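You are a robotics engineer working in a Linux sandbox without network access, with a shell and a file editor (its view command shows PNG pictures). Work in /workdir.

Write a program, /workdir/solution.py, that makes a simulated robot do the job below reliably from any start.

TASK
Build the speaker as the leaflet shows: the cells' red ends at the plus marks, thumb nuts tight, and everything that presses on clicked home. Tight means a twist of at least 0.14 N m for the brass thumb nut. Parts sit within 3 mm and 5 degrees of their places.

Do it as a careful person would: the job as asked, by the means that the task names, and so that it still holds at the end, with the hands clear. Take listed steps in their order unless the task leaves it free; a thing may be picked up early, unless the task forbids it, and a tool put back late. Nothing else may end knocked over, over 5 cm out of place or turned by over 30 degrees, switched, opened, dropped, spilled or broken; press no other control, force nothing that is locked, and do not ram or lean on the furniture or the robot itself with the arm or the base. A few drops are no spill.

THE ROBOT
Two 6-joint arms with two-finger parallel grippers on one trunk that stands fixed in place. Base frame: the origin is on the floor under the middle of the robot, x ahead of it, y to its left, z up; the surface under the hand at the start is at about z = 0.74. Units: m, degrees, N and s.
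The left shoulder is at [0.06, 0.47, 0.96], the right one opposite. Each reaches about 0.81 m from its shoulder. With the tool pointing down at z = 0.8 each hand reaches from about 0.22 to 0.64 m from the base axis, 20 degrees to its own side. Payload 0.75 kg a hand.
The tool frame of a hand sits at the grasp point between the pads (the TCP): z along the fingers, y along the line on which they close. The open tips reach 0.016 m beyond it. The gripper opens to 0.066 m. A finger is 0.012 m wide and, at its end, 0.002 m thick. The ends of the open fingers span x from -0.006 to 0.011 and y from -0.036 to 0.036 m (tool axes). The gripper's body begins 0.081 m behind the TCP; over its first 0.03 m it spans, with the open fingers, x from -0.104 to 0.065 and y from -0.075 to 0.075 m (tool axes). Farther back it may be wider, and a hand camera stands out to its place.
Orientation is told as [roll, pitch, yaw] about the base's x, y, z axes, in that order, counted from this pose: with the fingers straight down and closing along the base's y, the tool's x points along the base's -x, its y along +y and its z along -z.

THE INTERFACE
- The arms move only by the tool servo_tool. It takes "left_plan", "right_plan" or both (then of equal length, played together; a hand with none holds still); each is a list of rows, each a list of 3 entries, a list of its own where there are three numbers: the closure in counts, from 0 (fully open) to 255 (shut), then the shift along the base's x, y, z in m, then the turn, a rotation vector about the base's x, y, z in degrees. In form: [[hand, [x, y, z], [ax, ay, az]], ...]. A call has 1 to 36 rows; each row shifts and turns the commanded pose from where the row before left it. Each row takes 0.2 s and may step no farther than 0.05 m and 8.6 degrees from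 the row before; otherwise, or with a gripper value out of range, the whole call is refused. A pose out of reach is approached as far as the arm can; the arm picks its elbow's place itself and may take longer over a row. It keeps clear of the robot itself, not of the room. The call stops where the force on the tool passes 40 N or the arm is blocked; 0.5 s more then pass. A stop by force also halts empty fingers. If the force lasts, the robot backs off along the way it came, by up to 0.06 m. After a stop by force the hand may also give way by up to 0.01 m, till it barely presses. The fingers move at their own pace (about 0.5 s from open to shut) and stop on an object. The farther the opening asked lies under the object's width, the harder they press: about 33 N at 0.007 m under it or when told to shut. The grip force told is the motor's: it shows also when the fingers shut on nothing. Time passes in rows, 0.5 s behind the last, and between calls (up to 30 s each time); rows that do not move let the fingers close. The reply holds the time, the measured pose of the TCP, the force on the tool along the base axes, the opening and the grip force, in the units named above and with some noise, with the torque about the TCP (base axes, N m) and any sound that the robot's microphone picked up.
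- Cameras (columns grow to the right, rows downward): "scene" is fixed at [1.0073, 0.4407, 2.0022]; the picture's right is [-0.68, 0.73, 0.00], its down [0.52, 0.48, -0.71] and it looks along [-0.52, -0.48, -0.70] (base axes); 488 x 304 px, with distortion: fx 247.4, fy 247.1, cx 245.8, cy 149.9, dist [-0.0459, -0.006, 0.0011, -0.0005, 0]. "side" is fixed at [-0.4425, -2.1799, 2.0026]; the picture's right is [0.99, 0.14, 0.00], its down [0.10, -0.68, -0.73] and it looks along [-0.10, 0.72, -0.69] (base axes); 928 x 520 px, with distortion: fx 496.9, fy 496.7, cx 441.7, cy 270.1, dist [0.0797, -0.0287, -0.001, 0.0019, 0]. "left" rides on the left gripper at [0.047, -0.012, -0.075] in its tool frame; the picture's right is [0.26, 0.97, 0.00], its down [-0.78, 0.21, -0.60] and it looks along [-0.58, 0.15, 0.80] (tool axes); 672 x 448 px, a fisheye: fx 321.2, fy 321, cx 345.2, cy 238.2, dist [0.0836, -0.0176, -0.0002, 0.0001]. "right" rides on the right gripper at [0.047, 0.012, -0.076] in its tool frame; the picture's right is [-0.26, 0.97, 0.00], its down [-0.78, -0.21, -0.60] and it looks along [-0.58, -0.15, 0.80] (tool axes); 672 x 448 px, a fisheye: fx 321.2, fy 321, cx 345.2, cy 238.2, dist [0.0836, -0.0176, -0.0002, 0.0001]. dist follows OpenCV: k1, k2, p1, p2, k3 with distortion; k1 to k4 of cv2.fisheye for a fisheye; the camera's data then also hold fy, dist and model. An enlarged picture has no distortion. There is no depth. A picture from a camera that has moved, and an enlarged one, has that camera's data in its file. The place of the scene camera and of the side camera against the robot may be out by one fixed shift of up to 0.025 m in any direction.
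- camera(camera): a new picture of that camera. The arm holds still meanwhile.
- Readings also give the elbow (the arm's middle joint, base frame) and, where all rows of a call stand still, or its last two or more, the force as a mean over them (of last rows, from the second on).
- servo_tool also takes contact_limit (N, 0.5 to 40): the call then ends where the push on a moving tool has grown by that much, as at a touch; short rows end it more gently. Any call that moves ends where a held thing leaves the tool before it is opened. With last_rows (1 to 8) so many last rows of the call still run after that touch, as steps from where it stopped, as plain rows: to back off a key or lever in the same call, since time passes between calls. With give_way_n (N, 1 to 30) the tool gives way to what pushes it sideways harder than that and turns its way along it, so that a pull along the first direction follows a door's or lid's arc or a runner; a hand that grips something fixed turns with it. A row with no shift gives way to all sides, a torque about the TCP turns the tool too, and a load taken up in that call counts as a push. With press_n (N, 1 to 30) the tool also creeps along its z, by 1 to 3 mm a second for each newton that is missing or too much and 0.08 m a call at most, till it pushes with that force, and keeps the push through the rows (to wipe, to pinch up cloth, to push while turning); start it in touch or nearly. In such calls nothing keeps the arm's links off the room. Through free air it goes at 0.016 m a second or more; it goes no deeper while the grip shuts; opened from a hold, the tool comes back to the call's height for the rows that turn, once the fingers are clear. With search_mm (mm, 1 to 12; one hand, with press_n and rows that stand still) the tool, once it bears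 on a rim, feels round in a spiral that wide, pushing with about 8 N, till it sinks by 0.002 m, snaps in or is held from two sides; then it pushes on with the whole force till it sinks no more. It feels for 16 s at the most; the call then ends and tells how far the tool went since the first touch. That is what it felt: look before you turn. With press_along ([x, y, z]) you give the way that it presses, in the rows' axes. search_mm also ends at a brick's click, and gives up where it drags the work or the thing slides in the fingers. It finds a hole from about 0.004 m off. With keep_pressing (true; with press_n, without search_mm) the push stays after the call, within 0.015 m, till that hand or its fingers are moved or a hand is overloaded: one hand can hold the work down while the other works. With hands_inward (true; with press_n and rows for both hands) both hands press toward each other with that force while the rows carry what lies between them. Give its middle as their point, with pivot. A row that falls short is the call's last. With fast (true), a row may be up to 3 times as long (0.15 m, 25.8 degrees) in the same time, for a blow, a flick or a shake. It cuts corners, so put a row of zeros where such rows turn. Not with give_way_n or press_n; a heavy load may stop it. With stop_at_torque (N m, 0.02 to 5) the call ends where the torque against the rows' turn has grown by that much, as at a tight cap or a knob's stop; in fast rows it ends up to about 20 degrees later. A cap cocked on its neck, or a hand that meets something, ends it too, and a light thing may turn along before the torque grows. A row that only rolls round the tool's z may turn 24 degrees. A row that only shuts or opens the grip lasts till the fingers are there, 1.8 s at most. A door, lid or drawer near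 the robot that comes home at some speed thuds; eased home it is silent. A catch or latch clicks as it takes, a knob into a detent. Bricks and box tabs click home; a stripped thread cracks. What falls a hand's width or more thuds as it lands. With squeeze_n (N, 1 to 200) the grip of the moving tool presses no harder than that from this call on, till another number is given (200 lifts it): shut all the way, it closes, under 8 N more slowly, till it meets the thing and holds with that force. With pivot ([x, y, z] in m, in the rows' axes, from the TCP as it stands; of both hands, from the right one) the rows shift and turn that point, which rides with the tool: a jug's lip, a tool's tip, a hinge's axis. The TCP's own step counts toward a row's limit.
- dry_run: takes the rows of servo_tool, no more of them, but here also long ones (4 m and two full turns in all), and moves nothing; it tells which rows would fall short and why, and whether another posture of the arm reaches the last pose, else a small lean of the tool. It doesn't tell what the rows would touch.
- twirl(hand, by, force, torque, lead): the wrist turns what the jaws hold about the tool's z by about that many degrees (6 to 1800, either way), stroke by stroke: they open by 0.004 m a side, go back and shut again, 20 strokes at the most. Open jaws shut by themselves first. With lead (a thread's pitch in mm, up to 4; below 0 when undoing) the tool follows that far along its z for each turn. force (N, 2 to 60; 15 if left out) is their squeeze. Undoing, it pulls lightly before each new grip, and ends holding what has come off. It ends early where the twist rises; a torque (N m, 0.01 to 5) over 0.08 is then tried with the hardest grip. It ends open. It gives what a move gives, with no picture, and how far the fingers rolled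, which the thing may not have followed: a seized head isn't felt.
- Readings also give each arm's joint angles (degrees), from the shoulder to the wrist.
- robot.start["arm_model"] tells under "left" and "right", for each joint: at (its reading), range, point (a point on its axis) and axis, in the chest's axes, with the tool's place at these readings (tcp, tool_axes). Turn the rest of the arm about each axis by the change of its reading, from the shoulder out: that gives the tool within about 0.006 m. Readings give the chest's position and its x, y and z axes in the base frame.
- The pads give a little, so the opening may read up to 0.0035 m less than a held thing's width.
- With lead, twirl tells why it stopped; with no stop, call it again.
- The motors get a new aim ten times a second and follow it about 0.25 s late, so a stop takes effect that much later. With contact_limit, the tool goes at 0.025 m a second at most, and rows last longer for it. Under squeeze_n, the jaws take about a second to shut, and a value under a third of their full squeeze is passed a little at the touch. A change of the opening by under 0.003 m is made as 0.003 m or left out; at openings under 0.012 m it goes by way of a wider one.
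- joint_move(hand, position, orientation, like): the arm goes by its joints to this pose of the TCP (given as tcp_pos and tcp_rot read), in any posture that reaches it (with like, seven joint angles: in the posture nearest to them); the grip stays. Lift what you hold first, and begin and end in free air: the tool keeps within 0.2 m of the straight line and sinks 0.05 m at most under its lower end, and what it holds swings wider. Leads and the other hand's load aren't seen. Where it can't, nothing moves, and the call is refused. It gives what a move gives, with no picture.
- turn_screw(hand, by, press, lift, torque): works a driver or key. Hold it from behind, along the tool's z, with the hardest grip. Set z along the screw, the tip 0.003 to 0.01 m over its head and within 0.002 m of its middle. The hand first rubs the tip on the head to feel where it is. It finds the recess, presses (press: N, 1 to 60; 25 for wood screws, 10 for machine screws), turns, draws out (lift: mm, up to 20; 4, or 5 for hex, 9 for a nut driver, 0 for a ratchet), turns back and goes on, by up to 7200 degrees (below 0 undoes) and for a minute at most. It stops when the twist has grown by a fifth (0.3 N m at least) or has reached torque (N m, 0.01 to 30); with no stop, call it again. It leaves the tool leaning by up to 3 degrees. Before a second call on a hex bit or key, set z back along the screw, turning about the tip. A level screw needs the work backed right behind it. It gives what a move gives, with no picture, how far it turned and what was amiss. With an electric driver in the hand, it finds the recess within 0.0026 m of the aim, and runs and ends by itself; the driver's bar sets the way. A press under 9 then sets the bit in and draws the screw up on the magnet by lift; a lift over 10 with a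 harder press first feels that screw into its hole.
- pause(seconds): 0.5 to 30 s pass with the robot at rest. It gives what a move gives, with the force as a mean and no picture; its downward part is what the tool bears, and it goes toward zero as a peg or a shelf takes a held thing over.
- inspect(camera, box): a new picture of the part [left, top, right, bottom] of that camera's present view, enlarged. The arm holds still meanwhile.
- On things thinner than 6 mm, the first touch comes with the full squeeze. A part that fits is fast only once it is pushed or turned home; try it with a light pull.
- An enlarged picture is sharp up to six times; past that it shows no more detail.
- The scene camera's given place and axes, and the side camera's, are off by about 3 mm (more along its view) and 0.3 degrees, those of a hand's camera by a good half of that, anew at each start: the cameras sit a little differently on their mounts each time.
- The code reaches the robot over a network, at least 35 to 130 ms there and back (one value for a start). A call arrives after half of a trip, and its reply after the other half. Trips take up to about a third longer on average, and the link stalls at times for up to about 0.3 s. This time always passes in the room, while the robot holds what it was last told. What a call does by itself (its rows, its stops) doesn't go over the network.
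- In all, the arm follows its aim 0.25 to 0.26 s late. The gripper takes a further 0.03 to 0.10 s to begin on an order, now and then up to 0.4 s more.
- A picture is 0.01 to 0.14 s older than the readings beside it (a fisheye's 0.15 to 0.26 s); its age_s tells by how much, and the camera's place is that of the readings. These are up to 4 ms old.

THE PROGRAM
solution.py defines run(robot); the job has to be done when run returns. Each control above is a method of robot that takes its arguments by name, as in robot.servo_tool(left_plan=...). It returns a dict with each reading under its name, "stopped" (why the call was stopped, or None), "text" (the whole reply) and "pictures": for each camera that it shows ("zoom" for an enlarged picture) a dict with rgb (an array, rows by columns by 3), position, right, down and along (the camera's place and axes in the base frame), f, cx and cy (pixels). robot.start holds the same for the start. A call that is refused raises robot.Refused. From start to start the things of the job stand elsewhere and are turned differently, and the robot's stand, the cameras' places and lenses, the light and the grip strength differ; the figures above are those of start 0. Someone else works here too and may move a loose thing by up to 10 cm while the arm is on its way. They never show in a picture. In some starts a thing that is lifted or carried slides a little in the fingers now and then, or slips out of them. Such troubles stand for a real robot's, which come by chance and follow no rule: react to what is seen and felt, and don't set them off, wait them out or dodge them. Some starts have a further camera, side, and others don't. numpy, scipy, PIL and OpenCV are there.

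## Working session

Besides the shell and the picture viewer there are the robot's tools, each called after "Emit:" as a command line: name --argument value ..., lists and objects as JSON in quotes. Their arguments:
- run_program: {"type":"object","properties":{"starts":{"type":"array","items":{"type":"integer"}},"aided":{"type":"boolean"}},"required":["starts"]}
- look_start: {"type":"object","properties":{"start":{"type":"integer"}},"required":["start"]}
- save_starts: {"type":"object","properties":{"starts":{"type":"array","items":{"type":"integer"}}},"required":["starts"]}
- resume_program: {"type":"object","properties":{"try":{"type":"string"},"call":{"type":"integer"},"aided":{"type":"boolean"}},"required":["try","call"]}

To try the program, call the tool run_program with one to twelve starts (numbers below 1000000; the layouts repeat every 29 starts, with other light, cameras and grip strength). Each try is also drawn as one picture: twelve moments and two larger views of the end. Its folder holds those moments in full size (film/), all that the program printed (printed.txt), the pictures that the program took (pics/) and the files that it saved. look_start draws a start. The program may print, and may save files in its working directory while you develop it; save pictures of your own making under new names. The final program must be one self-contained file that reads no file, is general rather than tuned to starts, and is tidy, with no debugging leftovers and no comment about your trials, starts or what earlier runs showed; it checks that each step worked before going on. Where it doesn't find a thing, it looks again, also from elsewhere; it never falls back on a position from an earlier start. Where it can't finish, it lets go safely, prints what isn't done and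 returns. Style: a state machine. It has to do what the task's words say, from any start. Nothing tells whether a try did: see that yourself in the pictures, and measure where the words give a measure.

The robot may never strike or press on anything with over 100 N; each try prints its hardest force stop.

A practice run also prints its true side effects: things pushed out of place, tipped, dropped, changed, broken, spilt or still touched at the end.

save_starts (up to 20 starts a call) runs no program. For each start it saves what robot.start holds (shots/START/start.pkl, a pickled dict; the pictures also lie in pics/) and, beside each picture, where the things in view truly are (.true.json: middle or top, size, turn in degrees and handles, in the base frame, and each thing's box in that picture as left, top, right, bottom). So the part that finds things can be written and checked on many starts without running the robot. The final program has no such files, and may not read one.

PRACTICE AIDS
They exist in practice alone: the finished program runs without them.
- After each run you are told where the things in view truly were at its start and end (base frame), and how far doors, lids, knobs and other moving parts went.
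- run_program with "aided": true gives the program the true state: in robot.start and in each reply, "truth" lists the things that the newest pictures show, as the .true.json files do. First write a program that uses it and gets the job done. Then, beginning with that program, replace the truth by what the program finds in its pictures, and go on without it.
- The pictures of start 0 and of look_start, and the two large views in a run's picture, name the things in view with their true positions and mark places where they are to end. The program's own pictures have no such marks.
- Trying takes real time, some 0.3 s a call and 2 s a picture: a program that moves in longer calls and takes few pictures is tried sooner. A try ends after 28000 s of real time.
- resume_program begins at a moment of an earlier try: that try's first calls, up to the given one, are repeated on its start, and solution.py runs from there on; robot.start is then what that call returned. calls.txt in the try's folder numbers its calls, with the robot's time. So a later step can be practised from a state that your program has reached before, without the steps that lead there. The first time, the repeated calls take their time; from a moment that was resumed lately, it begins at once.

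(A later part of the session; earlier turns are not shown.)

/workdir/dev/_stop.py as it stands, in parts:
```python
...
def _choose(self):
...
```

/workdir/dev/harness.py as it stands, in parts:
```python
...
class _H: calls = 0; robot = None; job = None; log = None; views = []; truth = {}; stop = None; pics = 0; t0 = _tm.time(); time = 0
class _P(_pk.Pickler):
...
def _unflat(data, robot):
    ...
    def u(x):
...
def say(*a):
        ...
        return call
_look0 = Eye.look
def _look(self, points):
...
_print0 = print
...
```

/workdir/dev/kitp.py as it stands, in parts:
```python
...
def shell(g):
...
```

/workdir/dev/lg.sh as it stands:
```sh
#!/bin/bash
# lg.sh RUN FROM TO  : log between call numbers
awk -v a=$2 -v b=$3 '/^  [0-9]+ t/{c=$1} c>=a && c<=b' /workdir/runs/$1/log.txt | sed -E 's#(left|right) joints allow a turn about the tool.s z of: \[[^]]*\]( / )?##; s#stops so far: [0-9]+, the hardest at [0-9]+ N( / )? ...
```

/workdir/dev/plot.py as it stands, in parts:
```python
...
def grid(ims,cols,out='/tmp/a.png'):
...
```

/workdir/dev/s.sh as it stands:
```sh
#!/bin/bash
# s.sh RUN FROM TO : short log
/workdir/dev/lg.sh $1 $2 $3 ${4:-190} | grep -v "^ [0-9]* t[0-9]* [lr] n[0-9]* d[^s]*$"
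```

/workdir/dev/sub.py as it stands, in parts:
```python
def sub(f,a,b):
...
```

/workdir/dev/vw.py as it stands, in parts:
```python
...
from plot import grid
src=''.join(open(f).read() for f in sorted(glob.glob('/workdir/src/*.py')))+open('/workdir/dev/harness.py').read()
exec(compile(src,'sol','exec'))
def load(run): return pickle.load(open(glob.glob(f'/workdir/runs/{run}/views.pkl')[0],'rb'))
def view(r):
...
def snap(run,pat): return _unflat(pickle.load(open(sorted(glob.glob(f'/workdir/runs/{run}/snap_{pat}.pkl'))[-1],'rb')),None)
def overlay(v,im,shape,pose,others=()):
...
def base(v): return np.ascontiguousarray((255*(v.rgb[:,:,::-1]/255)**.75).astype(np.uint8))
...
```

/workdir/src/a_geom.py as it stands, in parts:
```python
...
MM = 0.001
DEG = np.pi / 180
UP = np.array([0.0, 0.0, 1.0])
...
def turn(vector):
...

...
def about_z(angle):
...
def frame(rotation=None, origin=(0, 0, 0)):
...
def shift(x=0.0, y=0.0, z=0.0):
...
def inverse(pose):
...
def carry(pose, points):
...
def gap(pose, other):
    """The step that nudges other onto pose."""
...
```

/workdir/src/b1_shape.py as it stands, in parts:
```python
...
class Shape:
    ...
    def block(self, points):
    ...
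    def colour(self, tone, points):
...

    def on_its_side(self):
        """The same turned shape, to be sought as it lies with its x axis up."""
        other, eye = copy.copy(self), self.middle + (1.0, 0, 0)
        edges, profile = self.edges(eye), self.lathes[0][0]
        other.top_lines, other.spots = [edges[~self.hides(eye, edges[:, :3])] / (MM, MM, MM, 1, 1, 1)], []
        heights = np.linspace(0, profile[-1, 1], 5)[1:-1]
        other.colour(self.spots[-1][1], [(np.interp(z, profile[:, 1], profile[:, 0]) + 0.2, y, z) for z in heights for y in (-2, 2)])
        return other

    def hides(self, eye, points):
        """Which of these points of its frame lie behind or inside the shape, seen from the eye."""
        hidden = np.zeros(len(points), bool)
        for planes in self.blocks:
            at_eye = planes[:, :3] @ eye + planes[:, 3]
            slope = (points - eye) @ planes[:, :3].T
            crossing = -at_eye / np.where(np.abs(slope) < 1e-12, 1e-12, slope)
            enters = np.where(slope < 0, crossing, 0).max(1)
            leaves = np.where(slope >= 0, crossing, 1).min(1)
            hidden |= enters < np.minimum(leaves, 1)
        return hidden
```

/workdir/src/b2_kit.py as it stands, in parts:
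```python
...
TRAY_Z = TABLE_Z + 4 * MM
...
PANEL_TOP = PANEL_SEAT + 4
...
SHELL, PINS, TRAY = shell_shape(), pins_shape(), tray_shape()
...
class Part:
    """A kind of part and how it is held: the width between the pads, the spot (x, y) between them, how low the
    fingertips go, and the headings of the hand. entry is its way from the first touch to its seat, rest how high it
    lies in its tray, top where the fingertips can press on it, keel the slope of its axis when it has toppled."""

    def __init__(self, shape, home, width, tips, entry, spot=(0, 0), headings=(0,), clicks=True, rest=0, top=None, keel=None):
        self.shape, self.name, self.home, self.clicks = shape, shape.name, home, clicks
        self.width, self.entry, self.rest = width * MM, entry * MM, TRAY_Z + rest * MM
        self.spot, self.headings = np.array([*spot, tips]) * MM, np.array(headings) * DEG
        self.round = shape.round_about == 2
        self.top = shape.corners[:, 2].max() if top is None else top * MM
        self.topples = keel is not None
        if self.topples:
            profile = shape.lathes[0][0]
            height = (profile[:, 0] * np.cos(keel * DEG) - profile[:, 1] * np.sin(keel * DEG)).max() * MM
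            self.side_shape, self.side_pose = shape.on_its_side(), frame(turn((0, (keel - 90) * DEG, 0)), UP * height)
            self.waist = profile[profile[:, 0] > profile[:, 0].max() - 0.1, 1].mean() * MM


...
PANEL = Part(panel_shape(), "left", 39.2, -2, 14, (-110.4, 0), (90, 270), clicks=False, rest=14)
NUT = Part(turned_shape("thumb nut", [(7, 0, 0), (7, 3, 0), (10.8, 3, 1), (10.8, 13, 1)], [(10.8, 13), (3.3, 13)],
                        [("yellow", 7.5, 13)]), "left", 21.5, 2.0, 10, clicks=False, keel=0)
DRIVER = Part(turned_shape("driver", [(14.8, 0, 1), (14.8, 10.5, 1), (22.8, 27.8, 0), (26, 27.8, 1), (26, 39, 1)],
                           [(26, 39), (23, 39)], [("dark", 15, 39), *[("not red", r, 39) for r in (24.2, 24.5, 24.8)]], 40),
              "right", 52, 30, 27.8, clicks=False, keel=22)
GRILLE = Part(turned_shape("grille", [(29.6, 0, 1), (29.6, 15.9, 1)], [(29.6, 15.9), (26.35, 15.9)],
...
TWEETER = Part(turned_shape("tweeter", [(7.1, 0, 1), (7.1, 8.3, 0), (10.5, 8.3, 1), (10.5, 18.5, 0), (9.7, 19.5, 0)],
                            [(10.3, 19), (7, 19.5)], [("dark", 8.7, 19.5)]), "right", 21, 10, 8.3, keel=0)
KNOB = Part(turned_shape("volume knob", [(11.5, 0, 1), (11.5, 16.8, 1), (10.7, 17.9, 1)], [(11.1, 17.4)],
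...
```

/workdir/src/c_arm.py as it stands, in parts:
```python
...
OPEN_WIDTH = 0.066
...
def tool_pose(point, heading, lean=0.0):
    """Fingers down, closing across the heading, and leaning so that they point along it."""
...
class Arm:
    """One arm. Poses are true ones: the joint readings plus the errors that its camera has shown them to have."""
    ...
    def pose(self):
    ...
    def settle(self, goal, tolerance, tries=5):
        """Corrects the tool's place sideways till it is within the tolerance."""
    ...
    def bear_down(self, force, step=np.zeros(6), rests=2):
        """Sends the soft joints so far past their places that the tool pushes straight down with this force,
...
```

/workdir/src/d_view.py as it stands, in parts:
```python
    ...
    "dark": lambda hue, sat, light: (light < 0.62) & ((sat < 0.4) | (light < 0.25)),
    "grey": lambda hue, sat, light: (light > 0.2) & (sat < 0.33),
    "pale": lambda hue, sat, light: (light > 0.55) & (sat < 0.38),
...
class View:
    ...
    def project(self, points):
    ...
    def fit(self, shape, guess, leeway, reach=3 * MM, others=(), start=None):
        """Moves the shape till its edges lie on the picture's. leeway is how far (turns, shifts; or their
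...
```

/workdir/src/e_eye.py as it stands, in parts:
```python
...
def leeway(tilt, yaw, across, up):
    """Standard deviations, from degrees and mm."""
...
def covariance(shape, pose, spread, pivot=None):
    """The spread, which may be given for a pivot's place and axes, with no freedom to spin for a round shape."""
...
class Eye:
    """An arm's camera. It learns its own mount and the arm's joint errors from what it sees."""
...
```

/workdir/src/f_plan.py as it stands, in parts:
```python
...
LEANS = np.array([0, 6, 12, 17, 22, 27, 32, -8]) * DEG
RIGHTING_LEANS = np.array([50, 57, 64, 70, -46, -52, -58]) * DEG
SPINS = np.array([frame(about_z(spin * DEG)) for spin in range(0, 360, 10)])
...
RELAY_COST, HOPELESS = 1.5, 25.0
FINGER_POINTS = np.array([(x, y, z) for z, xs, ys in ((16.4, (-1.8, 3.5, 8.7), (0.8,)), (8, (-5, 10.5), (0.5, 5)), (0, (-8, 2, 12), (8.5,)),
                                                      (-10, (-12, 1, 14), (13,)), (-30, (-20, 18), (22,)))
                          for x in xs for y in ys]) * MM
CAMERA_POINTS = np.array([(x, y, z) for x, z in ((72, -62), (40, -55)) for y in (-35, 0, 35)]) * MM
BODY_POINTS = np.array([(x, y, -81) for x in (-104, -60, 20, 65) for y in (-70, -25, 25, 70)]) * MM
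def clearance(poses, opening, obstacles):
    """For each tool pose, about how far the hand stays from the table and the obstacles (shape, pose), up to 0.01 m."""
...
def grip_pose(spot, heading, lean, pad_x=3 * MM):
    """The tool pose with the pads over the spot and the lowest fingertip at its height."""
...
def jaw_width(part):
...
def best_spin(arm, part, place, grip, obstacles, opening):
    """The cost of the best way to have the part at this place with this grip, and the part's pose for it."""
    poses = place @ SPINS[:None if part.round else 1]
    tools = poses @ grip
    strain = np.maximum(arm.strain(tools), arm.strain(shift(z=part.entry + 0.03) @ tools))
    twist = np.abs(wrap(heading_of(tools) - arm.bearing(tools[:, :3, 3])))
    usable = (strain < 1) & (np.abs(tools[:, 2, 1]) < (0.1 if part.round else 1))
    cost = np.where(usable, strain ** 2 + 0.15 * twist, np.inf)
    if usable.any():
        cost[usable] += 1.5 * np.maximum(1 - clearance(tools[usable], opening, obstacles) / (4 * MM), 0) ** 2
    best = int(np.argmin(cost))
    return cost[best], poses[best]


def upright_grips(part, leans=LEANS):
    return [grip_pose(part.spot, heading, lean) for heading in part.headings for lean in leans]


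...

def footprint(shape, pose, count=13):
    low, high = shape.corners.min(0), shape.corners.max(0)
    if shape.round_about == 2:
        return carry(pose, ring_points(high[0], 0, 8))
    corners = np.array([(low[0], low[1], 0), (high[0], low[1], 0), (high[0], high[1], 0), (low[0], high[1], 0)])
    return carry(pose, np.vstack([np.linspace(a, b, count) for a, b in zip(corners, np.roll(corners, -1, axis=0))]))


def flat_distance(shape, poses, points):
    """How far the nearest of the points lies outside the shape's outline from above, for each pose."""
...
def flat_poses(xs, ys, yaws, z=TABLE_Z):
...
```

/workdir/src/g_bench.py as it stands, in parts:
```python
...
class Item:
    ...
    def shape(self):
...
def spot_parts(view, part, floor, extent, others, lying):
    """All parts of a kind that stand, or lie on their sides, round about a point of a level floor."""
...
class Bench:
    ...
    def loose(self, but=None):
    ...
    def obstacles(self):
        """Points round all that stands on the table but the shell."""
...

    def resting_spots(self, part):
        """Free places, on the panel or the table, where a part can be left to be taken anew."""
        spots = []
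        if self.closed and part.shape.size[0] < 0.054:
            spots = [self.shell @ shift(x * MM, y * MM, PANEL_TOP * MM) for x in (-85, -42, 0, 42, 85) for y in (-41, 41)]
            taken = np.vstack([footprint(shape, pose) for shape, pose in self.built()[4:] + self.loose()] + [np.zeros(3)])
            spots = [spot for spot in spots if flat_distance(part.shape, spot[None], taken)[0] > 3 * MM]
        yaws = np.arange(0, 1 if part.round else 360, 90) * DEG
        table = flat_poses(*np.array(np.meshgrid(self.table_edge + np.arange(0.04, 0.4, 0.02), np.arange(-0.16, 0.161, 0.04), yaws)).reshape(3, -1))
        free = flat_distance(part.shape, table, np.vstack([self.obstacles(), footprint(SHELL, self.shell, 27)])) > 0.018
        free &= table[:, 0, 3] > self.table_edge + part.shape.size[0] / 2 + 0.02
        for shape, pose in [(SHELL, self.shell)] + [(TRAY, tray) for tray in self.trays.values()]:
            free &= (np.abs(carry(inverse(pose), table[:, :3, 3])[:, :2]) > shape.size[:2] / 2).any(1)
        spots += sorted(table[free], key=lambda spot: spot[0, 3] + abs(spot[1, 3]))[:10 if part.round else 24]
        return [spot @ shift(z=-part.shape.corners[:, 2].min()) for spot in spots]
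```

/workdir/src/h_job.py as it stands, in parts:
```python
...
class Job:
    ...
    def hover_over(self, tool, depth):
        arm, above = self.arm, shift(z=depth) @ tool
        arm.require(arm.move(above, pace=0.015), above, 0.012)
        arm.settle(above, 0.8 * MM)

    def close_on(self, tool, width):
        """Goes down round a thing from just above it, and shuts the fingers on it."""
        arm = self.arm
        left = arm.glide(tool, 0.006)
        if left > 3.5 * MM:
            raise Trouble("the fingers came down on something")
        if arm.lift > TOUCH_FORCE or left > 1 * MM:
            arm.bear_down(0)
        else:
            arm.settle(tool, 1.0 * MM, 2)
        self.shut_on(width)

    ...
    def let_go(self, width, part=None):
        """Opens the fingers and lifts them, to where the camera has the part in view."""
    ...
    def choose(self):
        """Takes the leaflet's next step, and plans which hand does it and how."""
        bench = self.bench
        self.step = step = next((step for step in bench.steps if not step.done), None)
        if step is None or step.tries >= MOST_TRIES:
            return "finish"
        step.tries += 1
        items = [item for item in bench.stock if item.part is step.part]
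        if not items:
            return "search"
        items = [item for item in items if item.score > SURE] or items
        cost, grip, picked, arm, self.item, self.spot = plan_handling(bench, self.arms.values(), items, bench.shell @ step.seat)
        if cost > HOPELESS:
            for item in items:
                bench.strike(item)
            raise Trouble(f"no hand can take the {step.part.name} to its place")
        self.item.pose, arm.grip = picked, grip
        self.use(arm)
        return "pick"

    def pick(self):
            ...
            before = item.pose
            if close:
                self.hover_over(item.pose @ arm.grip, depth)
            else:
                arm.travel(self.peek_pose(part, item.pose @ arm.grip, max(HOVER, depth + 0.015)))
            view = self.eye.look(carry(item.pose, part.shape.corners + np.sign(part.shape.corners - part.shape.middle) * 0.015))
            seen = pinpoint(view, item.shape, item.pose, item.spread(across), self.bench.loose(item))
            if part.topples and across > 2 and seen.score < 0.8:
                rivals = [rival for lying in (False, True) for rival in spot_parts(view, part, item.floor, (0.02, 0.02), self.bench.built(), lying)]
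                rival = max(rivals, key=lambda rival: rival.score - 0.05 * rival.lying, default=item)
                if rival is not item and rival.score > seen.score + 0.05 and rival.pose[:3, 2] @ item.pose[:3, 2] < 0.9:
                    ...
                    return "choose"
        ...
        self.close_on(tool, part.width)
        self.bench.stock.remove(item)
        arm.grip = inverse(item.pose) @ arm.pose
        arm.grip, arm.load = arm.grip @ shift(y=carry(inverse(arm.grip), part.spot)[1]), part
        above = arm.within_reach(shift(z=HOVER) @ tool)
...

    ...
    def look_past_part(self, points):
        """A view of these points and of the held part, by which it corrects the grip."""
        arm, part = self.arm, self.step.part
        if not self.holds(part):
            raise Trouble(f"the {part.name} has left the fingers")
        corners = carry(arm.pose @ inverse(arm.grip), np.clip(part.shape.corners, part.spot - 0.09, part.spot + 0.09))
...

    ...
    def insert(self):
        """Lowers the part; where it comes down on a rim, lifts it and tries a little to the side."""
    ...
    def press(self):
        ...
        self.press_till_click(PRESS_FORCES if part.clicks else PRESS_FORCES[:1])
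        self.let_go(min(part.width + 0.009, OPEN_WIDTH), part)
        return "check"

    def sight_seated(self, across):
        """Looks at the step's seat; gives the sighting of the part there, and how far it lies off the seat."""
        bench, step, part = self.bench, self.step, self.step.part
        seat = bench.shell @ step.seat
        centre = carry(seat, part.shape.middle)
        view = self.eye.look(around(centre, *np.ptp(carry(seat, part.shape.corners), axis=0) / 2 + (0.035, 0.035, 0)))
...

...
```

View /tmp/b.png

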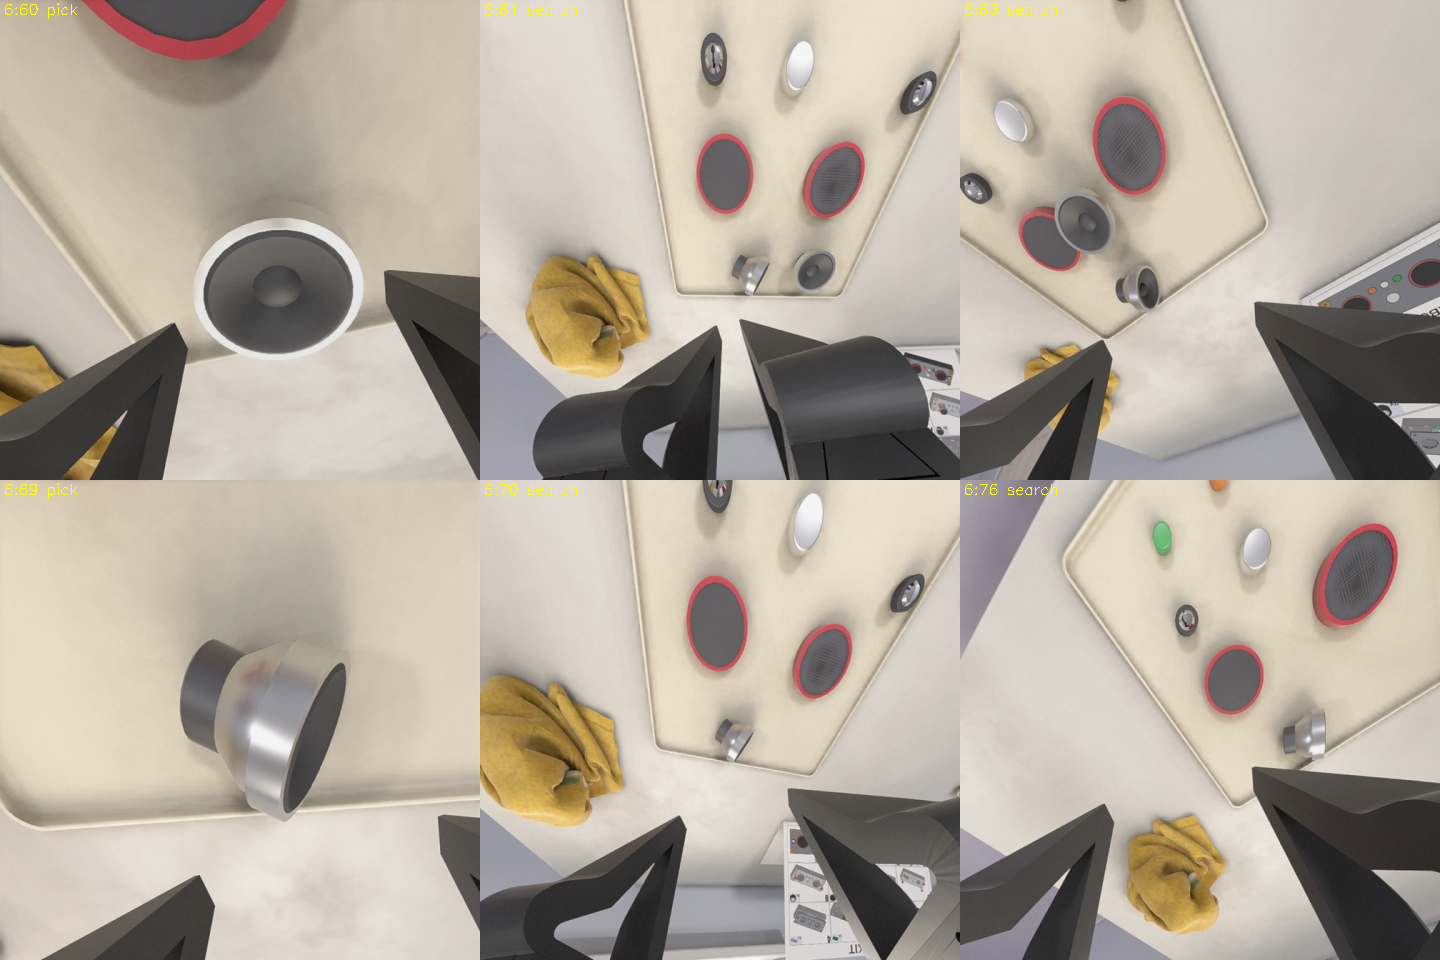

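View /tmp/a.png

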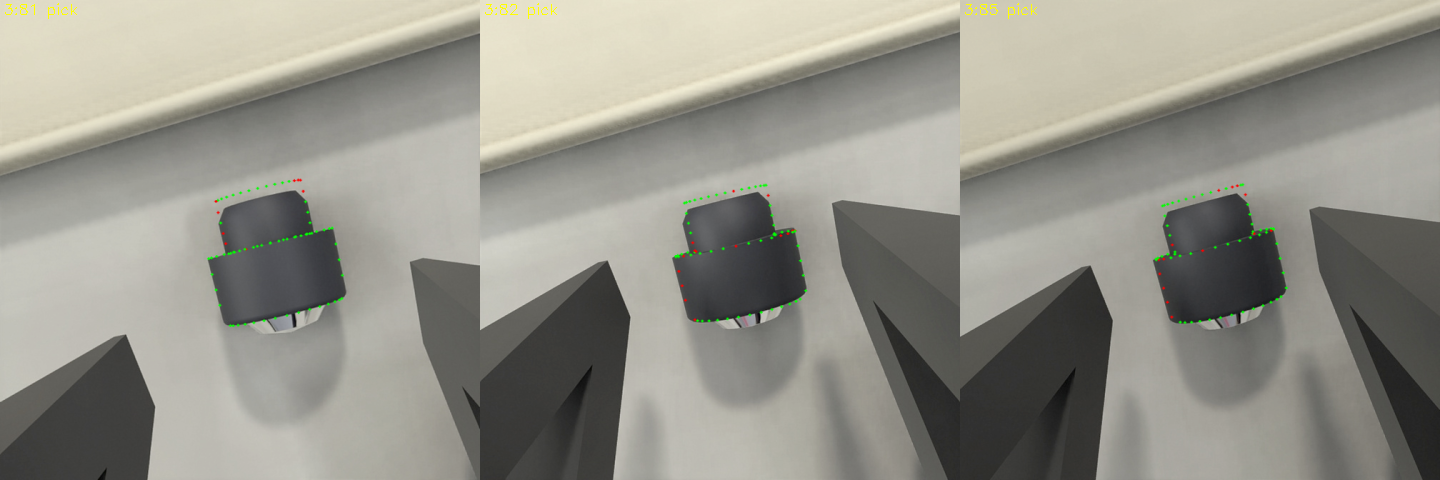

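```bash
cd /workdir; cat > /tmp/t3.py <<'E'
import sys,time; sys.path.insert(0,'/workdir/dev')
from vw import *
V=load('031_start6')
_print0([t for t in V[69]['truth'] if 'driver' in str(t)])
ims=[]
v=view(V[69])
best=[]
for keel in (0,8,16,22):
  for yaw in range(70,125,10):
    R=about_z((yaw-180)*DEG)@turn((0,(keel-90)*DEG,0))
    for c in ((0.666,-0.402,0.768),(0.67,-0.398,0.768),(0.662,-0.398,0.768)):
        g=frame(R,np.array(c)-R@DRIVER.shape.middle)
        s=v.fit(DRIVER.side_shape,g,covariance(DRIVER.shape,g,leeway(6,8,5,4)),6*MM); best.append(s)
best.sort(key=lambda s:-s.score)
for s in best[:3]:
    _print0(s.score,s.pose[:3,2],carry(s.pose,DRIVER.shape.middle))
    im=base(v); overlay(v,im,DRIVER.side_shape,s.pose); u=v.project(carry(s.pose,DRIVER.shape.middle)[None])[0].astype(int); ims.append(cv2.resize(im[max(u[1]-170,0):u[1]+170,max(u[0]-170,0):u[0]+170],(560,560),interpolation=cv2.INTER_CUBIC))
grid(ims[:2],2)
E
timeout 200 python3 /tmp/t3.py
```

```text
[{'name': 'speaker driver', 'centre': [0.428, 0.014, 0.781], 'size': [0.052, 0.052, 0.039], 'yaw': -53.0, 'tilt': 0, 'foot_top_z': [0.762, 0.801]}, {'name': 'speaker driver', 'centre': [0.664, -0.41, 0.765], 'size': [0.052, 0.052, 0.039], 'yaw': -86.0, 'tilt': 68, 'foot_top_z': [0.729, 0.8]}]
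0.7529611 [0.34 0.86 0.38] [ 0.67 -0.4   0.76]
0.62072504 [0.33 0.87 0.36] [ 0.67 -0.4   0.76]
0.58297527 [0.34 0.87 0.36] [ 0.67 -0.4   0.76]
```

View /tmp/a.png

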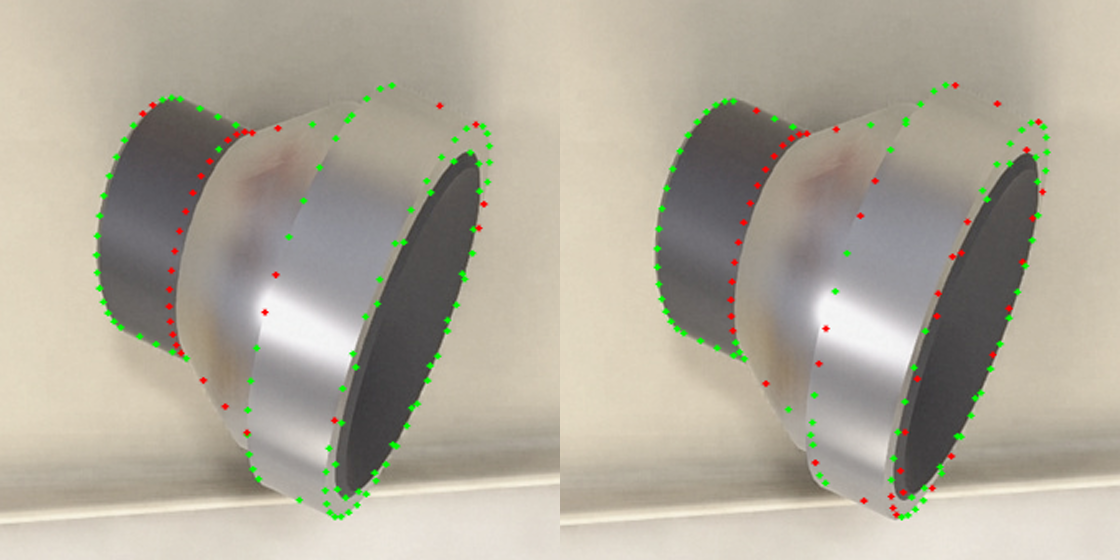

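```bash
cd /workdir; cp -r src /tmp/src_031; python3 - <<'E'
import sys; sys.path.insert(0,'dev')
from sub import *
F='src/f_plan.py'
block(F,'RIGHTING_LEANS =','SPINS =','WAIST_LEANS = np.outer([34, 42, 50, 57, 64, 70, 80, 90, 104], (1, -1)).ravel() * DEG\n')
block(F,'FINGER_POINTS =','CAMERA_POINTS =','''FINGER_TIP = np.array([(x, y, 16.4) for x, y in ((-1.8, 0), (8.7, 0), (-1.8, 1.2), (3.5, 1.5), (8.7, 1.2))]) * MM
FINGER_ROOT = np.array([(x, y, -32) for x, y in ((-20, 0), (19, 0), (-19, 20), (0, 23.5), (19, 22))]) * MM
FINGER_POINTS = np.vstack([FINGER_TIP + share * (FINGER_ROOT - FINGER_TIP) for share in np.r_[0:0.5:0.06, 0.56:1.01:0.11]])
''')
sub(F,'''        cost[usable] += 1.5 * np.maximum(1 - clearance(tools[usable], opening, obstacles) / (4 * MM), 0) ** 2
''','''        room = clearance(tools[usable], opening, obstacles) / MM
        cost[usable] += 1.5 * np.maximum(1 - room / 4, 0) ** 2 + 1.5 * np.maximum(-room, 0)
''')
block(F,'def upright_grips','def footprint','''def upright_grips(part):
    return [grip_pose(part.spot, heading, lean) for lean in LEANS for heading in part.headings]


def waist_grips(part):
    """Grips aslant on the waist: the hand leans one way to take the part lying, and the other way to stand it up."""
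    return [tool_pose(UP * part.waist, 0.0, lean) @ shift(-3 * MM, 0, -12 * MM) for lean in WAIST_LEANS]


def grip_costs(arms, part, place, grips, obstacles, taking):
    """For each arm and grip, the cost of taking the part at a place, or of leaving it there."""
    def cost(arm, grip):
        value, pose = best_spin(arm, part, place, grip, obstacles, jaw_width(part) if taking else part.width + 0.006)
        lean = np.arccos(min(-(pose @ grip if part.round else grip)[2, 2], 1.0))
        return value + taking * 0.6 * (lean / (20 * DEG)) ** 2

    return np.array([[cost(arm, grip) for grip in grips] for arm in arms])


def plan_handling(bench, arms, items, target):
    """The best way to bring one of the items to the target: (cost, grip, arm, spot, item). Where there is a spot,
    the part is first put down there, to be taken anew."""
    part, built, upright = items[0].part, bench.built(), upright_grips(items[0].part)

    def cheapest(place, grips, ways, item=None):
        costs = grip_costs(arms, part, place, grips, bench.loose(item) + built, True) + np.array([onward for onward, _ in ways])
        way, arm, grip = np.unravel_index(np.argmin(costs), costs.shape)
        return costs.min(), grips[grip], arms[arm], ways[way][1], item

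    def relays(spots, grips, next_grips, ways):
        return [(grip_costs(arms, part, spot, grips, bench.loose() + built, False) + RELAY_COST + cheapest(spot, next_grips, ways)[0], spot)
                for spot in spots]

    seating = grip_costs(arms, part, target, upright, built, False)
    seating[:, 1:] += HOPELESS * (part is NUT)
    direct, standing = [(seating, None)], [item for item in items if not item.lying]
    plans = [cheapest(item.pose, upright, direct, item) for item in standing]
    if standing and part is not PANEL and min(plan[0] for plan in plans) > RELAY_COST + 0.5:
        ways = direct + relays(bench.resting_spots(part), upright, upright, direct)
        plans = [cheapest(item.pose, upright, ways, item) for item in standing]
    elif not standing:
        waist = waist_grips(part)
        ways = [(np.full((len(arms), len(waist)), np.inf), None)] + relays(bench.resting_spots(part), waist, upright, direct)
        ways += relays(bench.lying_spots(part), waist, waist, ways)
        plans = [cheapest(item.pose, waist, ways, item) for item in items]
    return min(plans, key=lambda plan: plan[0])


''')
F='src/g_bench.py'
block(F,'    def resting_spots',None,'''    def free_floor(self, part, ys, yaws):
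        """Free places on the table and in the trays, and how much room there is round each."""
        spots = flat_poses(*np.array(np.meshgrid(self.table_edge + np.arange(0.04, 0.4, 0.02), ys, yaws)).reshape(3, -1))
        room = flat_distance(part.shape, spots, np.vstack([self.obstacles(), footprint(SHELL, self.shell, 27)]))
        inside = [(np.abs(carry(inverse(pose), spots[:, :3, 3])[:, :2]) < shape.size[:2] / 2).all(1)
                  for shape, pose in [(SHELL, self.shell)] + [(TRAY, tray) for tray in self.trays.values()]]
        spots[inside[1] | inside[2], 2, 3] = TRAY_Z
        free = (room > 0.018) & ~inside[0] & (spots[:, 0, 3] > self.table_edge + part.shape.size[0] / 2 + 0.02)
        return spots[free], room[free]

    def resting_spots(self, part):
        """Free places, on the panel or the table, where a part can be stood to be taken anew."""
        spots = []
        if self.closed and part.shape.size[0] < 0.054:
            spots = [self.shell @ shift(x * MM, y * MM, PANEL_TOP * MM) for x in (-85, -42, 0, 42, 85) for y in (-41, 41)]
            taken = np.vstack([footprint(shape, pose) for shape, pose in self.built()[4:] + self.loose()] + [np.zeros(3)])
            spots = [spot for spot in spots if flat_distance(part.shape, spot[None], taken)[0] > 3 * MM]
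        floor = self.free_floor(part, np.arange(-0.16, 0.161, 0.04), np.arange(0, 1 if part.round else 360, 90) * DEG)[0]
        spots += sorted(floor, key=lambda spot: spot[0, 3] + abs(spot[1, 3]))[:8 if part.round else 24]
        if part.round:
            spots += self.roomy_spots(part)
        return [spot @ shift(z=-part.shape.corners[:, 2].min()) for spot in spots]

    def roomy_spots(self, part, count=3):
        """The freest places near the part's tray."""
        home = self.trays[part.home][:3, 3] - (0.04, 0, 0)
        spots, room = self.free_floor(part, home[1] + np.arange(-0.1, 0.101, 0.025), [0.0])
        return list(spots[np.argsort(0.15 * np.linalg.norm(spots[:, :3, 3] - home, axis=1) - np.minimum(room, 0.05))[:3 * count:3]])

    def lying_spots(self, part):
        """Places where a toppled part can be laid down again, pointing any way."""
        return [spot @ frame(about_z(yaw * DEG)) @ shift(part.waist) @ part.side_pose for spot in self.roomy_spots(part) for yaw in range(0, 360, 30)]
''')
F='src/h_job.py'
sub(F,'cost, grip, picked, arm, self.item, self.spot = plan_handling(bench, self.arms.values(), items, bench.shell @ step.seat)',
 'cost, grip, arm, self.spot, self.item = plan_handling(bench, [self.left, self.right], items, bench.shell @ step.seat)')
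sub(F,'''        self.item.pose, arm.grip = picked, grip
''','''        self.item.pose = best_spin(arm, step.part, self.item.pose, grip, bench.loose(self.item) + bench.built(), jaw_width(step.part))[1]
        arm.grip = grip
''')
sub(F,'''        arm.bear_down(0)
        self.step.fast |= self.step.part.clicks and "snap" in arm.heard
''','''        arm.bear_down(0)
''')
sub(F,'''        self.let_go(min(part.width + 0.009, OPEN_WIDTH), part)
        return "check"
''','''        self.let_go(min(part.width + 0.009, OPEN_WIDTH), part)
        return "check"
''')
sub(F,'''        bench, step, part = self.bench, self.step, self.step.part
        for swing in (None, 0, 40, -40)''','''        bench, step, part = self.bench, self.step, self.step.part
        step.fast |= part.clicks and "snap" in self.arm.heard
        for swing in (None, 0, 40, -40)''')
sub(F,'''        self.bench.stock.remove(item)
''','''        self.bench.stock.remove(item)
        arm.heard.clear()
''')
sub(F,'''        arm, part = self.arm, self.step.part
        arm.heard.clear()
        for offset''','''        arm, part = self.arm, self.step.part
        for offset''')
sub(F,'''        arm.settle(above, 0.8 * MM)
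        arm.heard.clear()
''','''        arm.settle(above, 0.8 * MM)
''')
F='src/b2_kit.py'
sub(F,'[(14.8, 0, 1), (14.8, 10.5, 1), (22.8, 27.8, 0), (26, 27.8, 1), (26, 39, 1)]','[(14.8, 0, 1), (14.8, 11.8, 1), (22.8, 25.8, 0), (22.8, 27.8, 0), (26, 27.8, 1), (26, 39, 1)]')
sub(F,'"right", 21, 10, 8.3, keel=0)','"right", 21, 11.3, 8.3, keel=0)')
sub(F,'clicks=False, keel=22)','clicks=False, keel=22, flank=[("dark", 3), ("dark", 6), ("dark", 9), ("not dark", 17), ("not dark", 23)])')
sub(F,'rest=0, top=None, keel=None):','rest=0, top=None, keel=None, flank=()):')
sub(F,'''keel the slope of its axis when it has toppled."""''','''keel the slope of its axis when it has toppled,
    flank the tones of its side at some heights, if they differ from its top's."""''')
sub(F,'shape.on_its_side(),','shape.on_its_side(flank, keel * DEG),')
block('src/b1_shape.py','    def on_its_side','    def hides','''    def on_its_side(self, flank, keel):
        """The same turned shape, to be sought as it lies with its x axis about up."""
        other, eye = copy.copy(self), self.middle + (np.cos(keel), 0, np.sin(keel))
        edges, profile = self.edges(eye), self.lathes[0][0]
        other.top_lines, other.spots = [edges[~self.hides(eye, edges[:, :3])] / (MM, MM, MM, 1, 1, 1)], []
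        for tone, z in flank or [(self.spots[0][1], z) for z in np.linspace(0, profile[-1, 1], 5)[1:-1]]:
            other.colour(tone, [(np.interp(z, profile[:, 1], profile[:, 0]) + 0.2, y, z) for y in (-2, 2)])
        return other

''')
sub('src/d_view.py','''    "grey": lambda''','''    "not dark": lambda hue, sat, light: light > 0.5,
    "grey": lambda''')
sub('dev/harness.py','_look0 = Eye.look','''_move0 = Arm.move
def _move(self, *goals, **k):
    r = _move0(self, *goals, **k)
    if _H.job and _H.job.state in ('insert', 'pick', 'push', 'screw', 'set_down'): say('      e', np.round(gap(self.pose, goals[-1])[3:] / MM, 1), 'q', np.round(self.joints / DEG, 2), 'sl', np.round(self.slack / DEG, 2))
    return r
Arm.move = _move
_look0 = Eye.look''')
E
sed -i 's/| sed -E/| grep -v "^      e " | sed -E/' dev/lg.sh
cat > /tmp/t4.py <<'E'
import sys,time; sys.path.insert(0,'/workdir/dev')
from vw import *
V=load('031_start6'); job=snap('031_start6','0376_search'); b=job.bench
for n in (61,63,69,70,71,72,73,74,76,78,79,83,85):
    r=V[n]; v=view(r); c=r['camera']; ray=c[:3,2]; centre=c[:3,3]+ray*(TRAY_Z-c[2,3])/ray[2]
    t=time.time(); f=spot_parts(v,DRIVER,(*centre[:2],TRAY_Z-2*MM),(0.13,0.16) if n!=69 else (.03,.03),b.built(),True)
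    _print0(n,'%.1f'%(time.time()-t),[('%.2f'%i.score,(i.middle/MM).round(0),i.pose[:3,2].round(2)) for i in f])
E
timeout 300 python3 /tmp/t4.py
```

```text
61 2.1 []
63 0.3 []
69 0.3 []
70 0.5 [('0.61', array([1020., -177.,  764.]), array([-0.33,  0.87,  0.37])), ('0.55', array([ 996., -171.,  764.]), array([-0.29,  0.88,  0.37]))]
71 0.5 [('0.72', array([ 658., -398.,  764.]), array([0.38, 0.85, 0.37])), ('0.94', array([ 666., -401.,  762.]), array([0.34, 0.86, 0.37]))]
72 0.3 []
73 0.6 [('0.55', array([893., -18., 766.]), array([-0.75, -0.54,  0.39])), ('0.56', array([889., -16., 763.]), array([-0.9 , -0.2 ,  0.37]))]
74 0.3 []
76 0.4 []
78 0.4 [('0.86', array([ 668., -401.,  762.]), array([0.34, 0.86, 0.37]))]
79 0.5 []
83 0.3 [('0.55', array([ 657., -604.,  763.]), array([ 0.28, -0.88,  0.39]))]
85 0.3 []
```

```bash
cd /workdir; cat > /tmp/t4.py <<'E'
import sys,time; sys.path.insert(0,'/workdir/dev')
from vw import *
V=load('031_start6'); job=snap('031_start6','0376_search'); b=job.bench
for n in (61,63,69,70,71,72,73,76,78,81,83,86,87):
    r=V[n]; v=view(r); centre=(0.62,-0.42) if n!=69 else (0.665,-0.388)
    t=time.time(); f=spot_parts(v,DRIVER,(*centre[:2],TRAY_Z-2*MM),(0.13,0.16) if n!=69 else (.02,.02),b.built(),True)
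    _print0(n,'%.1f'%(time.time()-t),[('%.2f'%i.score,(i.middle/MM).round(0),i.pose[:3,2].round(2)) for i in f])
    if n==71: drv=max(f,key=lambda i:i.score)
job=snap('031_start6','0372_choose'); b=job.bench; b.stock=[i for i in b.stock if i.part is not DRIVER]+[drv]
def show(job,items,step):
    t=time.time(); cost,grip,arm,spot,item=plan_handling(job.bench,[job.left,job.right],items,job.bench.shell@step.seat)
    _print0('%.1fs cost %.1f'%(time.time()-t,cost),arm.side,'lean %.0f'%(np.arctan2(grip[0,2],-grip[2,2])/DEG),None if spot is None else (spot[:3,3]/MM,spot[:3,2]))
    return spot
spot=show(job,[drv],b.steps[9])
for yaw in range(0,360,45):
    for p in ((0.664,-0.41),(0.52,-0.2)):
        drv.pose=shift(*p,TRAY_Z)@frame(about_z(yaw*DEG))@DRIVER.side_pose; show(job,[drv],b.steps[9])
job=snap('031_start3','0568_choose'); b=job.bench; tw=[i for i in b.stock if i.part is TWEETER]
for k in range(3):
    spot=show(job,tw,b.steps[13])
    if spot is None: break
    tw[0].pose=spot
E
timeout 550 python3 /tmp/t4.py
```

```text
61 0.5 [('0.94', array([ 668., -400.,  764.]), array([0.33, 0.86, 0.39])), ('0.95', array([ 668., -400.,  764.]), array([0.34, 0.86, 0.39])), ('0.60', array([ 687., -410.,  763.]), array([ 0.91, -0.03,  0.41]))]
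63 0.5 [('0.66', array([ 668., -400.,  763.]), array([0.27, 0.89, 0.36]))]
69 0.3 []
70 0.4 [('0.92', array([ 667., -400.,  764.]), array([0.34, 0.86, 0.39])), ('0.60', array([ 683., -409.,  763.]), array([0.93, 0.03, 0.37])), ('0.92', array([ 667., -400.,  764.]), array([0.33, 0.86, 0.39]))]
71 0.5 [('0.76', array([ 659., -398.,  763.]), array([0.38, 0.85, 0.38])), ('0.62', array([ 655., -396.,  764.]), array([0.34, 0.86, 0.37]))]
72 0.4 [('0.94', array([ 667., -400.,  763.]), array([0.34, 0.86, 0.38])), ('0.92', array([ 667., -400.,  763.]), array([0.35, 0.86, 0.38]))]
73 0.4 []
76 0.4 []
78 0.5 [('0.86', array([ 668., -401.,  762.]), array([0.34, 0.86, 0.37])), ('0.60', array([ 664., -399.,  765.]), array([0.41, 0.83, 0.38]))]
81 0.4 [('0.84', array([ 668., -401.,  762.]), array([0.34, 0.86, 0.37])), ('0.56', array([ 664., -398.,  765.]), array([0.42, 0.82, 0.39]))]
83 0.3 []
86 0.5 [('0.77', array([ 660., -398.,  764.]), array([0.37, 0.84, 0.38])), ('0.57', array([ 654., -395.,  764.]), array([0.33, 0.87, 0.36]))]
87 0.4 [('0.95', array([ 667., -400.,  763.]), array([0.34, 0.86, 0.38])), ('0.72', array([ 662., -398.,  764.]), array([0.37, 0.85, 0.38]))]
1.8s cost 241.4 right lean 80 (array([ 647.33, -345.19,  744.  ]), array([0., 0., 1.]))
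1.4s cost 4.5 right lean -42 (array([547.33, -40.  , 740.  ]), array([0., 0., 1.]))
2.2s cost 8.9 right lean -42 (array([ 647.33, -370.19,  744.  ]), array([0., 0., 1.]))
1.8s cost 3.4 right lean 50 (array([ 647.33, -345.19,  744.  ]), array([0., 0., 1.]))
2.2s cost 4.1 right lean -42 (array([ 647.33, -370.19,  744.  ]), array([0., 0., 1.]))
1.8s cost inf left lean 34 None
2.3s cost 2.9 right lean 50 (array([ 647.33, -345.19,  744.  ]), array([0., 0., 1.]))
1.9s cost 6.2 right lean 90 (array([ 627.33, -403.59,  757.72]), array([0.  , 0.93, 0.37]))
2.2s cost 2.8 right lean 50 (array([ 647.33, -345.19,  744.  ]), array([0., 0., 1.]))
1.4s cost 445.3 right lean 90 (array([527.33, -40.  , 740.  ]), array([0., 0., 1.]))
2.2s cost 5.8 right lean 64 (array([ 664.03, -341.26,  757.72]), array([-0.46, -0.8 ,  0.37]))
1.8s cost 243.3 right lean 90 (array([ 613.93, -345.19,  757.72]), array([ 0.93, -0.  ,  0.37]))
2.1s cost 5.9 right lean 64 (array([ 664.03, -341.26,  757.72]), array([-0.46, -0.8 ,  0.37]))
1.8s cost inf left lean 34 None
2.1s cost 11.8 right lean 50 (array([ 647.33, -345.19,  744.  ]), array([0., 0., 1.]))
1.6s cost 3.0 right lean 50 (array([ 627.33, -370.19,  744.  ]), array([0., 0., 1.]))
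1.8s cost 2.8 right lean 50 (array([ 647.33, -345.19,  744.  ]), array([0., 0., 1.]))
8.2s cost 4.2 right lean 90 (array([ 502.17, -278.05,  754.5 ]), array([0.87, 0.5 , 0.  ]))
9.1s cost 2.6 right lean 70 (array([374.01, -38.21, 791.25]), array([0., 0., 1.]))
0.3s cost 0.1 right lean 0 None
```

```bash
cd /workdir; python3 - <<'E'
import sys; sys.path.insert(0,'dev')
from sub import *
F='src/f_plan.py'
sub(F,'''    usable = (strain < 1) & (np.abs(tools[:, 2, 1]) < (0.1 if part.round else 1))
    cost = np.where(usable, strain ** 2 + 0.15 * twist, np.inf)
''','''    tilt = np.abs(tools[:, 2, 1]) * part.round
    usable = (strain < 1) & (tilt < 0.45) & (tools[:, 2, 2] < -0.1)
    cost = np.where(usable, strain ** 2 + 0.15 * twist + 6 * tilt ** 2, np.inf)
''')
F='src/g_bench.py'
block(F,'    def roomy_spots','    def lying_spots','''    def roomy_spots(self, part):
        """A few of the freest places in and near the part's tray."""
        home, chosen = self.trays[part.home][:3, 3] - (0.06, 0, 0), []
        spots, room = self.free_floor(part, home[1] + np.arange(-0.1, 0.101, 0.025), [0.0])
        for spot in spots[np.argsort(0.15 * np.linalg.norm(spots[:, :3, 3] - home, axis=1) - np.minimum(room, 0.05))]:
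            if all(np.linalg.norm((spot - other)[:2, 3]) > 0.055 for other in chosen):
                chosen.append(spot)
        return chosen[:4]

''')
sub('src/h_job.py','''item.floor, (0.02, 0.02), self''','''item.floor, part.shape.size[:2], self''')
E
sed -i 's/^for n in (61,63,69.*/for n in (69,71):/; s/(.02,.02)/(.052,.052)/' /tmp/t4.py; timeout 550 python3 /tmp/t4.py
cat > /tmp/t5.py <<'E'
import sys,time; sys.path.insert(0,'/workdir/dev')
from vw import *
for run in sys.argv[1:]:
    out=''; seen=set(); t=time.time()
    for f in sorted(glob.glob(f'/workdir/runs/{run}/snap_*_choose.pkl')):
        job=_unflat(pickle.load(open(f,'rb')),None); b=job.bench
        for k,step in enumerate(b.steps):
            if step.done or k in seen: continue
            seen.add(k); items=[i for i in b.stock if i.part is step.part]
            if items:
                cost,grip,arm,spot,item=plan_handling(b,[job.left,job.right],items,b.shell@step.seat)
                out+=' %d:%.1f%s%.0f%s'%(k,cost,arm.side[0],np.arccos(min(1,-grip[2,2]))/DEG,'' if spot is None else 'R')
            if step.part is not NUT: break
    _print0(run,'%.0fs'%(time.time()-t),out)
E
timeout 500 python3 /tmp/t5.py 031_start{6,7,14,22,9,12,1}
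```

```text
69 0.4 [('0.74', array([ 668., -400.,  765.]), array([0.34, 0.86, 0.38])), ('0.76', array([ 668., -400.,  765.]), array([0.34, 0.86, 0.38]))]
71 0.5 [('0.76', array([ 659., -398.,  763.]), array([0.38, 0.85, 0.38])), ('0.62', array([ 655., -396.,  764.]), array([0.34, 0.86, 0.37]))]
1.8s cost 5.7 right lean 70 (array([ 647.33, -311.79,  757.72]), array([-0.  , -0.93,  0.37]))
1.1s cost 4.5 right lean -42 (array([547.33, -40.  , 740.  ]), array([0., 0., 1.]))
2.5s cost 5.4 right lean -80 (array([ 647.33, -411.79,  757.72]), array([-0.  , -0.93,  0.37]))
1.8s cost 3.4 right lean 50 (array([ 647.33, -345.19,  744.  ]), array([0., 0., 1.]))
2.4s cost 4.0 right lean -42 (array([ 647.33, -445.19,  744.  ]), array([0., 0., 1.]))
1.7s cost 3.2 right lean 50 (array([ 647.33, -345.19,  744.  ]), array([0., 0., 1.]))
2.5s cost 2.8 right lean 50 (array([ 647.33, -445.19,  744.  ]), array([0., 0., 1.]))
1.9s cost 5.3 right lean 80 (array([ 627.33, -336.79,  757.72]), array([-0.  , -0.93,  0.37]))
2.5s cost 2.6 right lean 50 (array([ 647.33, -445.19,  744.  ]), array([0., 0., 1.]))
1.2s cost inf left lean 34 None
2.5s cost 4.9 right lean 70 (array([ 647.33, -478.59,  757.72]), array([0.  , 0.93, 0.37]))
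1.7s cost 5.9 right lean 80 (array([ 647.33, -311.79,  757.72]), array([-0.  , -0.93,  0.37]))
2.5s cost 4.8 right lean 70 (array([ 647.33, -478.59,  757.72]), array([0.  , 0.93, 0.37]))
1.8s cost 4.1 right lean 50 (array([ 647.33, -345.19,  744.  ]), array([0., 0., 1.]))
2.5s cost 6.4 right lean -70 (array([ 664.03, -474.11,  757.72]), array([-0.46,  0.8 ,  0.37]))
1.9s cost 3.0 right lean 50 (array([ 627.33, -370.19,  744.  ]), array([0., 0., 1.]))
2.5s cost 2.7 right lean 50 (array([ 647.33, -445.19,  744.  ]), array([0., 0., 1.]))
10.2s cost 4.2 right lean 90 (array([ 482.17, -278.05,  754.5 ]), array([0.87, 0.5 , 0.  ]))
10.0s cost 2.6 right lean 70 (array([374.01, -38.21, 791.25]), array([0., 0., 1.]))
0.3s cost 0.1 right lean 0 None
031_start6 6s  0:1.5l27 1:1.2l17 2:2.5l27 3:0.5l12 4:0.0l0 5:0.2l0 6:29.9l22R 7:29.9l22R 8:0.3r12 9:0.5r12 10:0.3r12 11:0.1r0 12:1.0r22 13:0.1r0 14:0.1r6 15:0.0r0 16:0.0r0 17:0.0r0
031_start7 16s  0:0.2l0 1:0.2l0 2:0.2l0 3:0.3l0 4:0.3l0 5:0.3l0 6:2.0l0R 7:2.0l0R 8:0.3r0 9:0.3r0 10:0.0r0 11:0.0r0 12:0.5r12 13:0.2r0 14:0.0r0 15:0.1r8 16:0.0r0 17:0.2r8
031_start14 4s  0:0.3l6 1:0.2l0 2:0.6l0 3:0.2l0 4:0.3l0 5:0.3l0 6:0.5r0 7:0.5r0 8:0.7r17 9:0.3r0 10:0.5r12 11:0.0r0 12:1.4r27 13:0.2r0 14:0.1r6 15:0.1r0 16:0.0r0 17:0.1r0
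031_start22 15s  0:0.2l0 1:2.4l17 2:0.2l0 3:0.2l0 4:0.3l0 5:0.3l0 6:2.5l17R 7:2.5l17R 8:0.5r12 9:0.3r0 10:0.2r12 11:0.0r0 12:1.0r22 13:0.1r0
031_start9 8s  0:0.3l0 2:0.5l6 3:0.2l0 4:0.0l0 5:0.0l0 6:2.6l17R 7:2.6l17R 8:0.3r12 9:0.3r0 10:0.2r12 11:0.0r0 12:1.0r22 13:0.1r0 14:0.0r0 15:0.0r0 16:0.0r0 17:0.1r0
031_start12 12s  0:0.3l6 1:0.7l0 2:0.4l0 3:0.2l0 4:0.3l0 5:0.3l0 6:2.5l0R 7:2.6l0R 8:0.7r17 9:0.4r6 10:0.5r17 11:0.0r0 12:1.5r27 13:0.1r0 14:0.1r6 15:0.1r6 16:0.0r0 17:0.1r0
031_start1 12s  0:0.3l6 1:0.6l0 2:0.3l6 3:0.2l0 4:0.3l0 5:0.3l0 6:2.6l0R 7:2.6l0R 8:0.7r17 9:0.5r12 10:0.5r17 11:0.0r0 12:1.5r27 13:0.1r0 14:0.1r6 15:0.1r6 16:0.0r0 17:0.1r0
```

```bash
cd /workdir; cat > /tmp/t6.py <<'E'
import sys,time; sys.path.insert(0,'/workdir/dev')
from vw import *
job=snap('031_start6','0307_choose'); b=job.bench; arms=[job.left,job.right]; g=upright_grips(NUT)
_print0(b.shell[:3,3],b.table_edge,job.left.upper_arm+job.left.forearm,job.left.hand_length,job.left.shoulder)
for k in (4,5,6,7): _print0(k,grip_costs(arms,NUT,b.shell@b.steps[k].seat,g,b.built(),False))
for s in b.resting_spots(NUT): _print0((s[:3,3]/MM).round(0),grip_costs(arms,NUT,s,g,b.built(),False)[0],grip_costs(arms,NUT,s,g,b.built(),True)[1,:3])
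E
timeout 100 python3 /tmp/t6.py; dev/s.sh 031_start6 150 300 150 | grep -E "^!!|plan|STATE (pick|place|recover)"
```

```text
!! place: the left arm falls short of a pose
STATE recover call 152 step 0 cell left t236 real306
STATE place call 155 step 0 cell left t240 real312
 plan left lean 17 spot None
STATE pick call 177 step 1 cell left t265 real351
STATE place call 190 step 1 cell left t281 real372
 plan left lean 27 spot None
STATE pick call 219 step 2 amplifier board left t317 real433
STATE place call 234 step 2 amplifier board left t340 real457
 plan left lean 12 spot None
STATE pick call 256 step 3 front panel left t367 real504
!! pick: the left arm falls short of a pose
STATE recover call 260 step 3 front panel left t376 real512
 plan left lean 12 spot None
STATE pick call 264 step 3 front panel left t383 real519
STATE place call 278 step 3 front panel left t401 real541Traceback (most recent call last):
  File "/tmp/t6.py", line 3, in <module>
    job=snap('031_start6','0307_choose'); b=job.bench; arms=[job.left,job.right]; g=upright_grips(NUT)
  File "/workdir/dev/vw.py", line 10, in snap
    def snap(run,pat): return _unflat(pickle.load(open(sorted(glob.glob(f'/workdir/runs/{run}/snap_{pat}.pkl'))[-1],'rb')),None)
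                                                       ~~~~~~~~~~~~~~~~~~~~~~~~~~~~~~~~~~~~~~~~~~~~~~~~~~~~~~~~^^^^
IndexError: list index out of range
```

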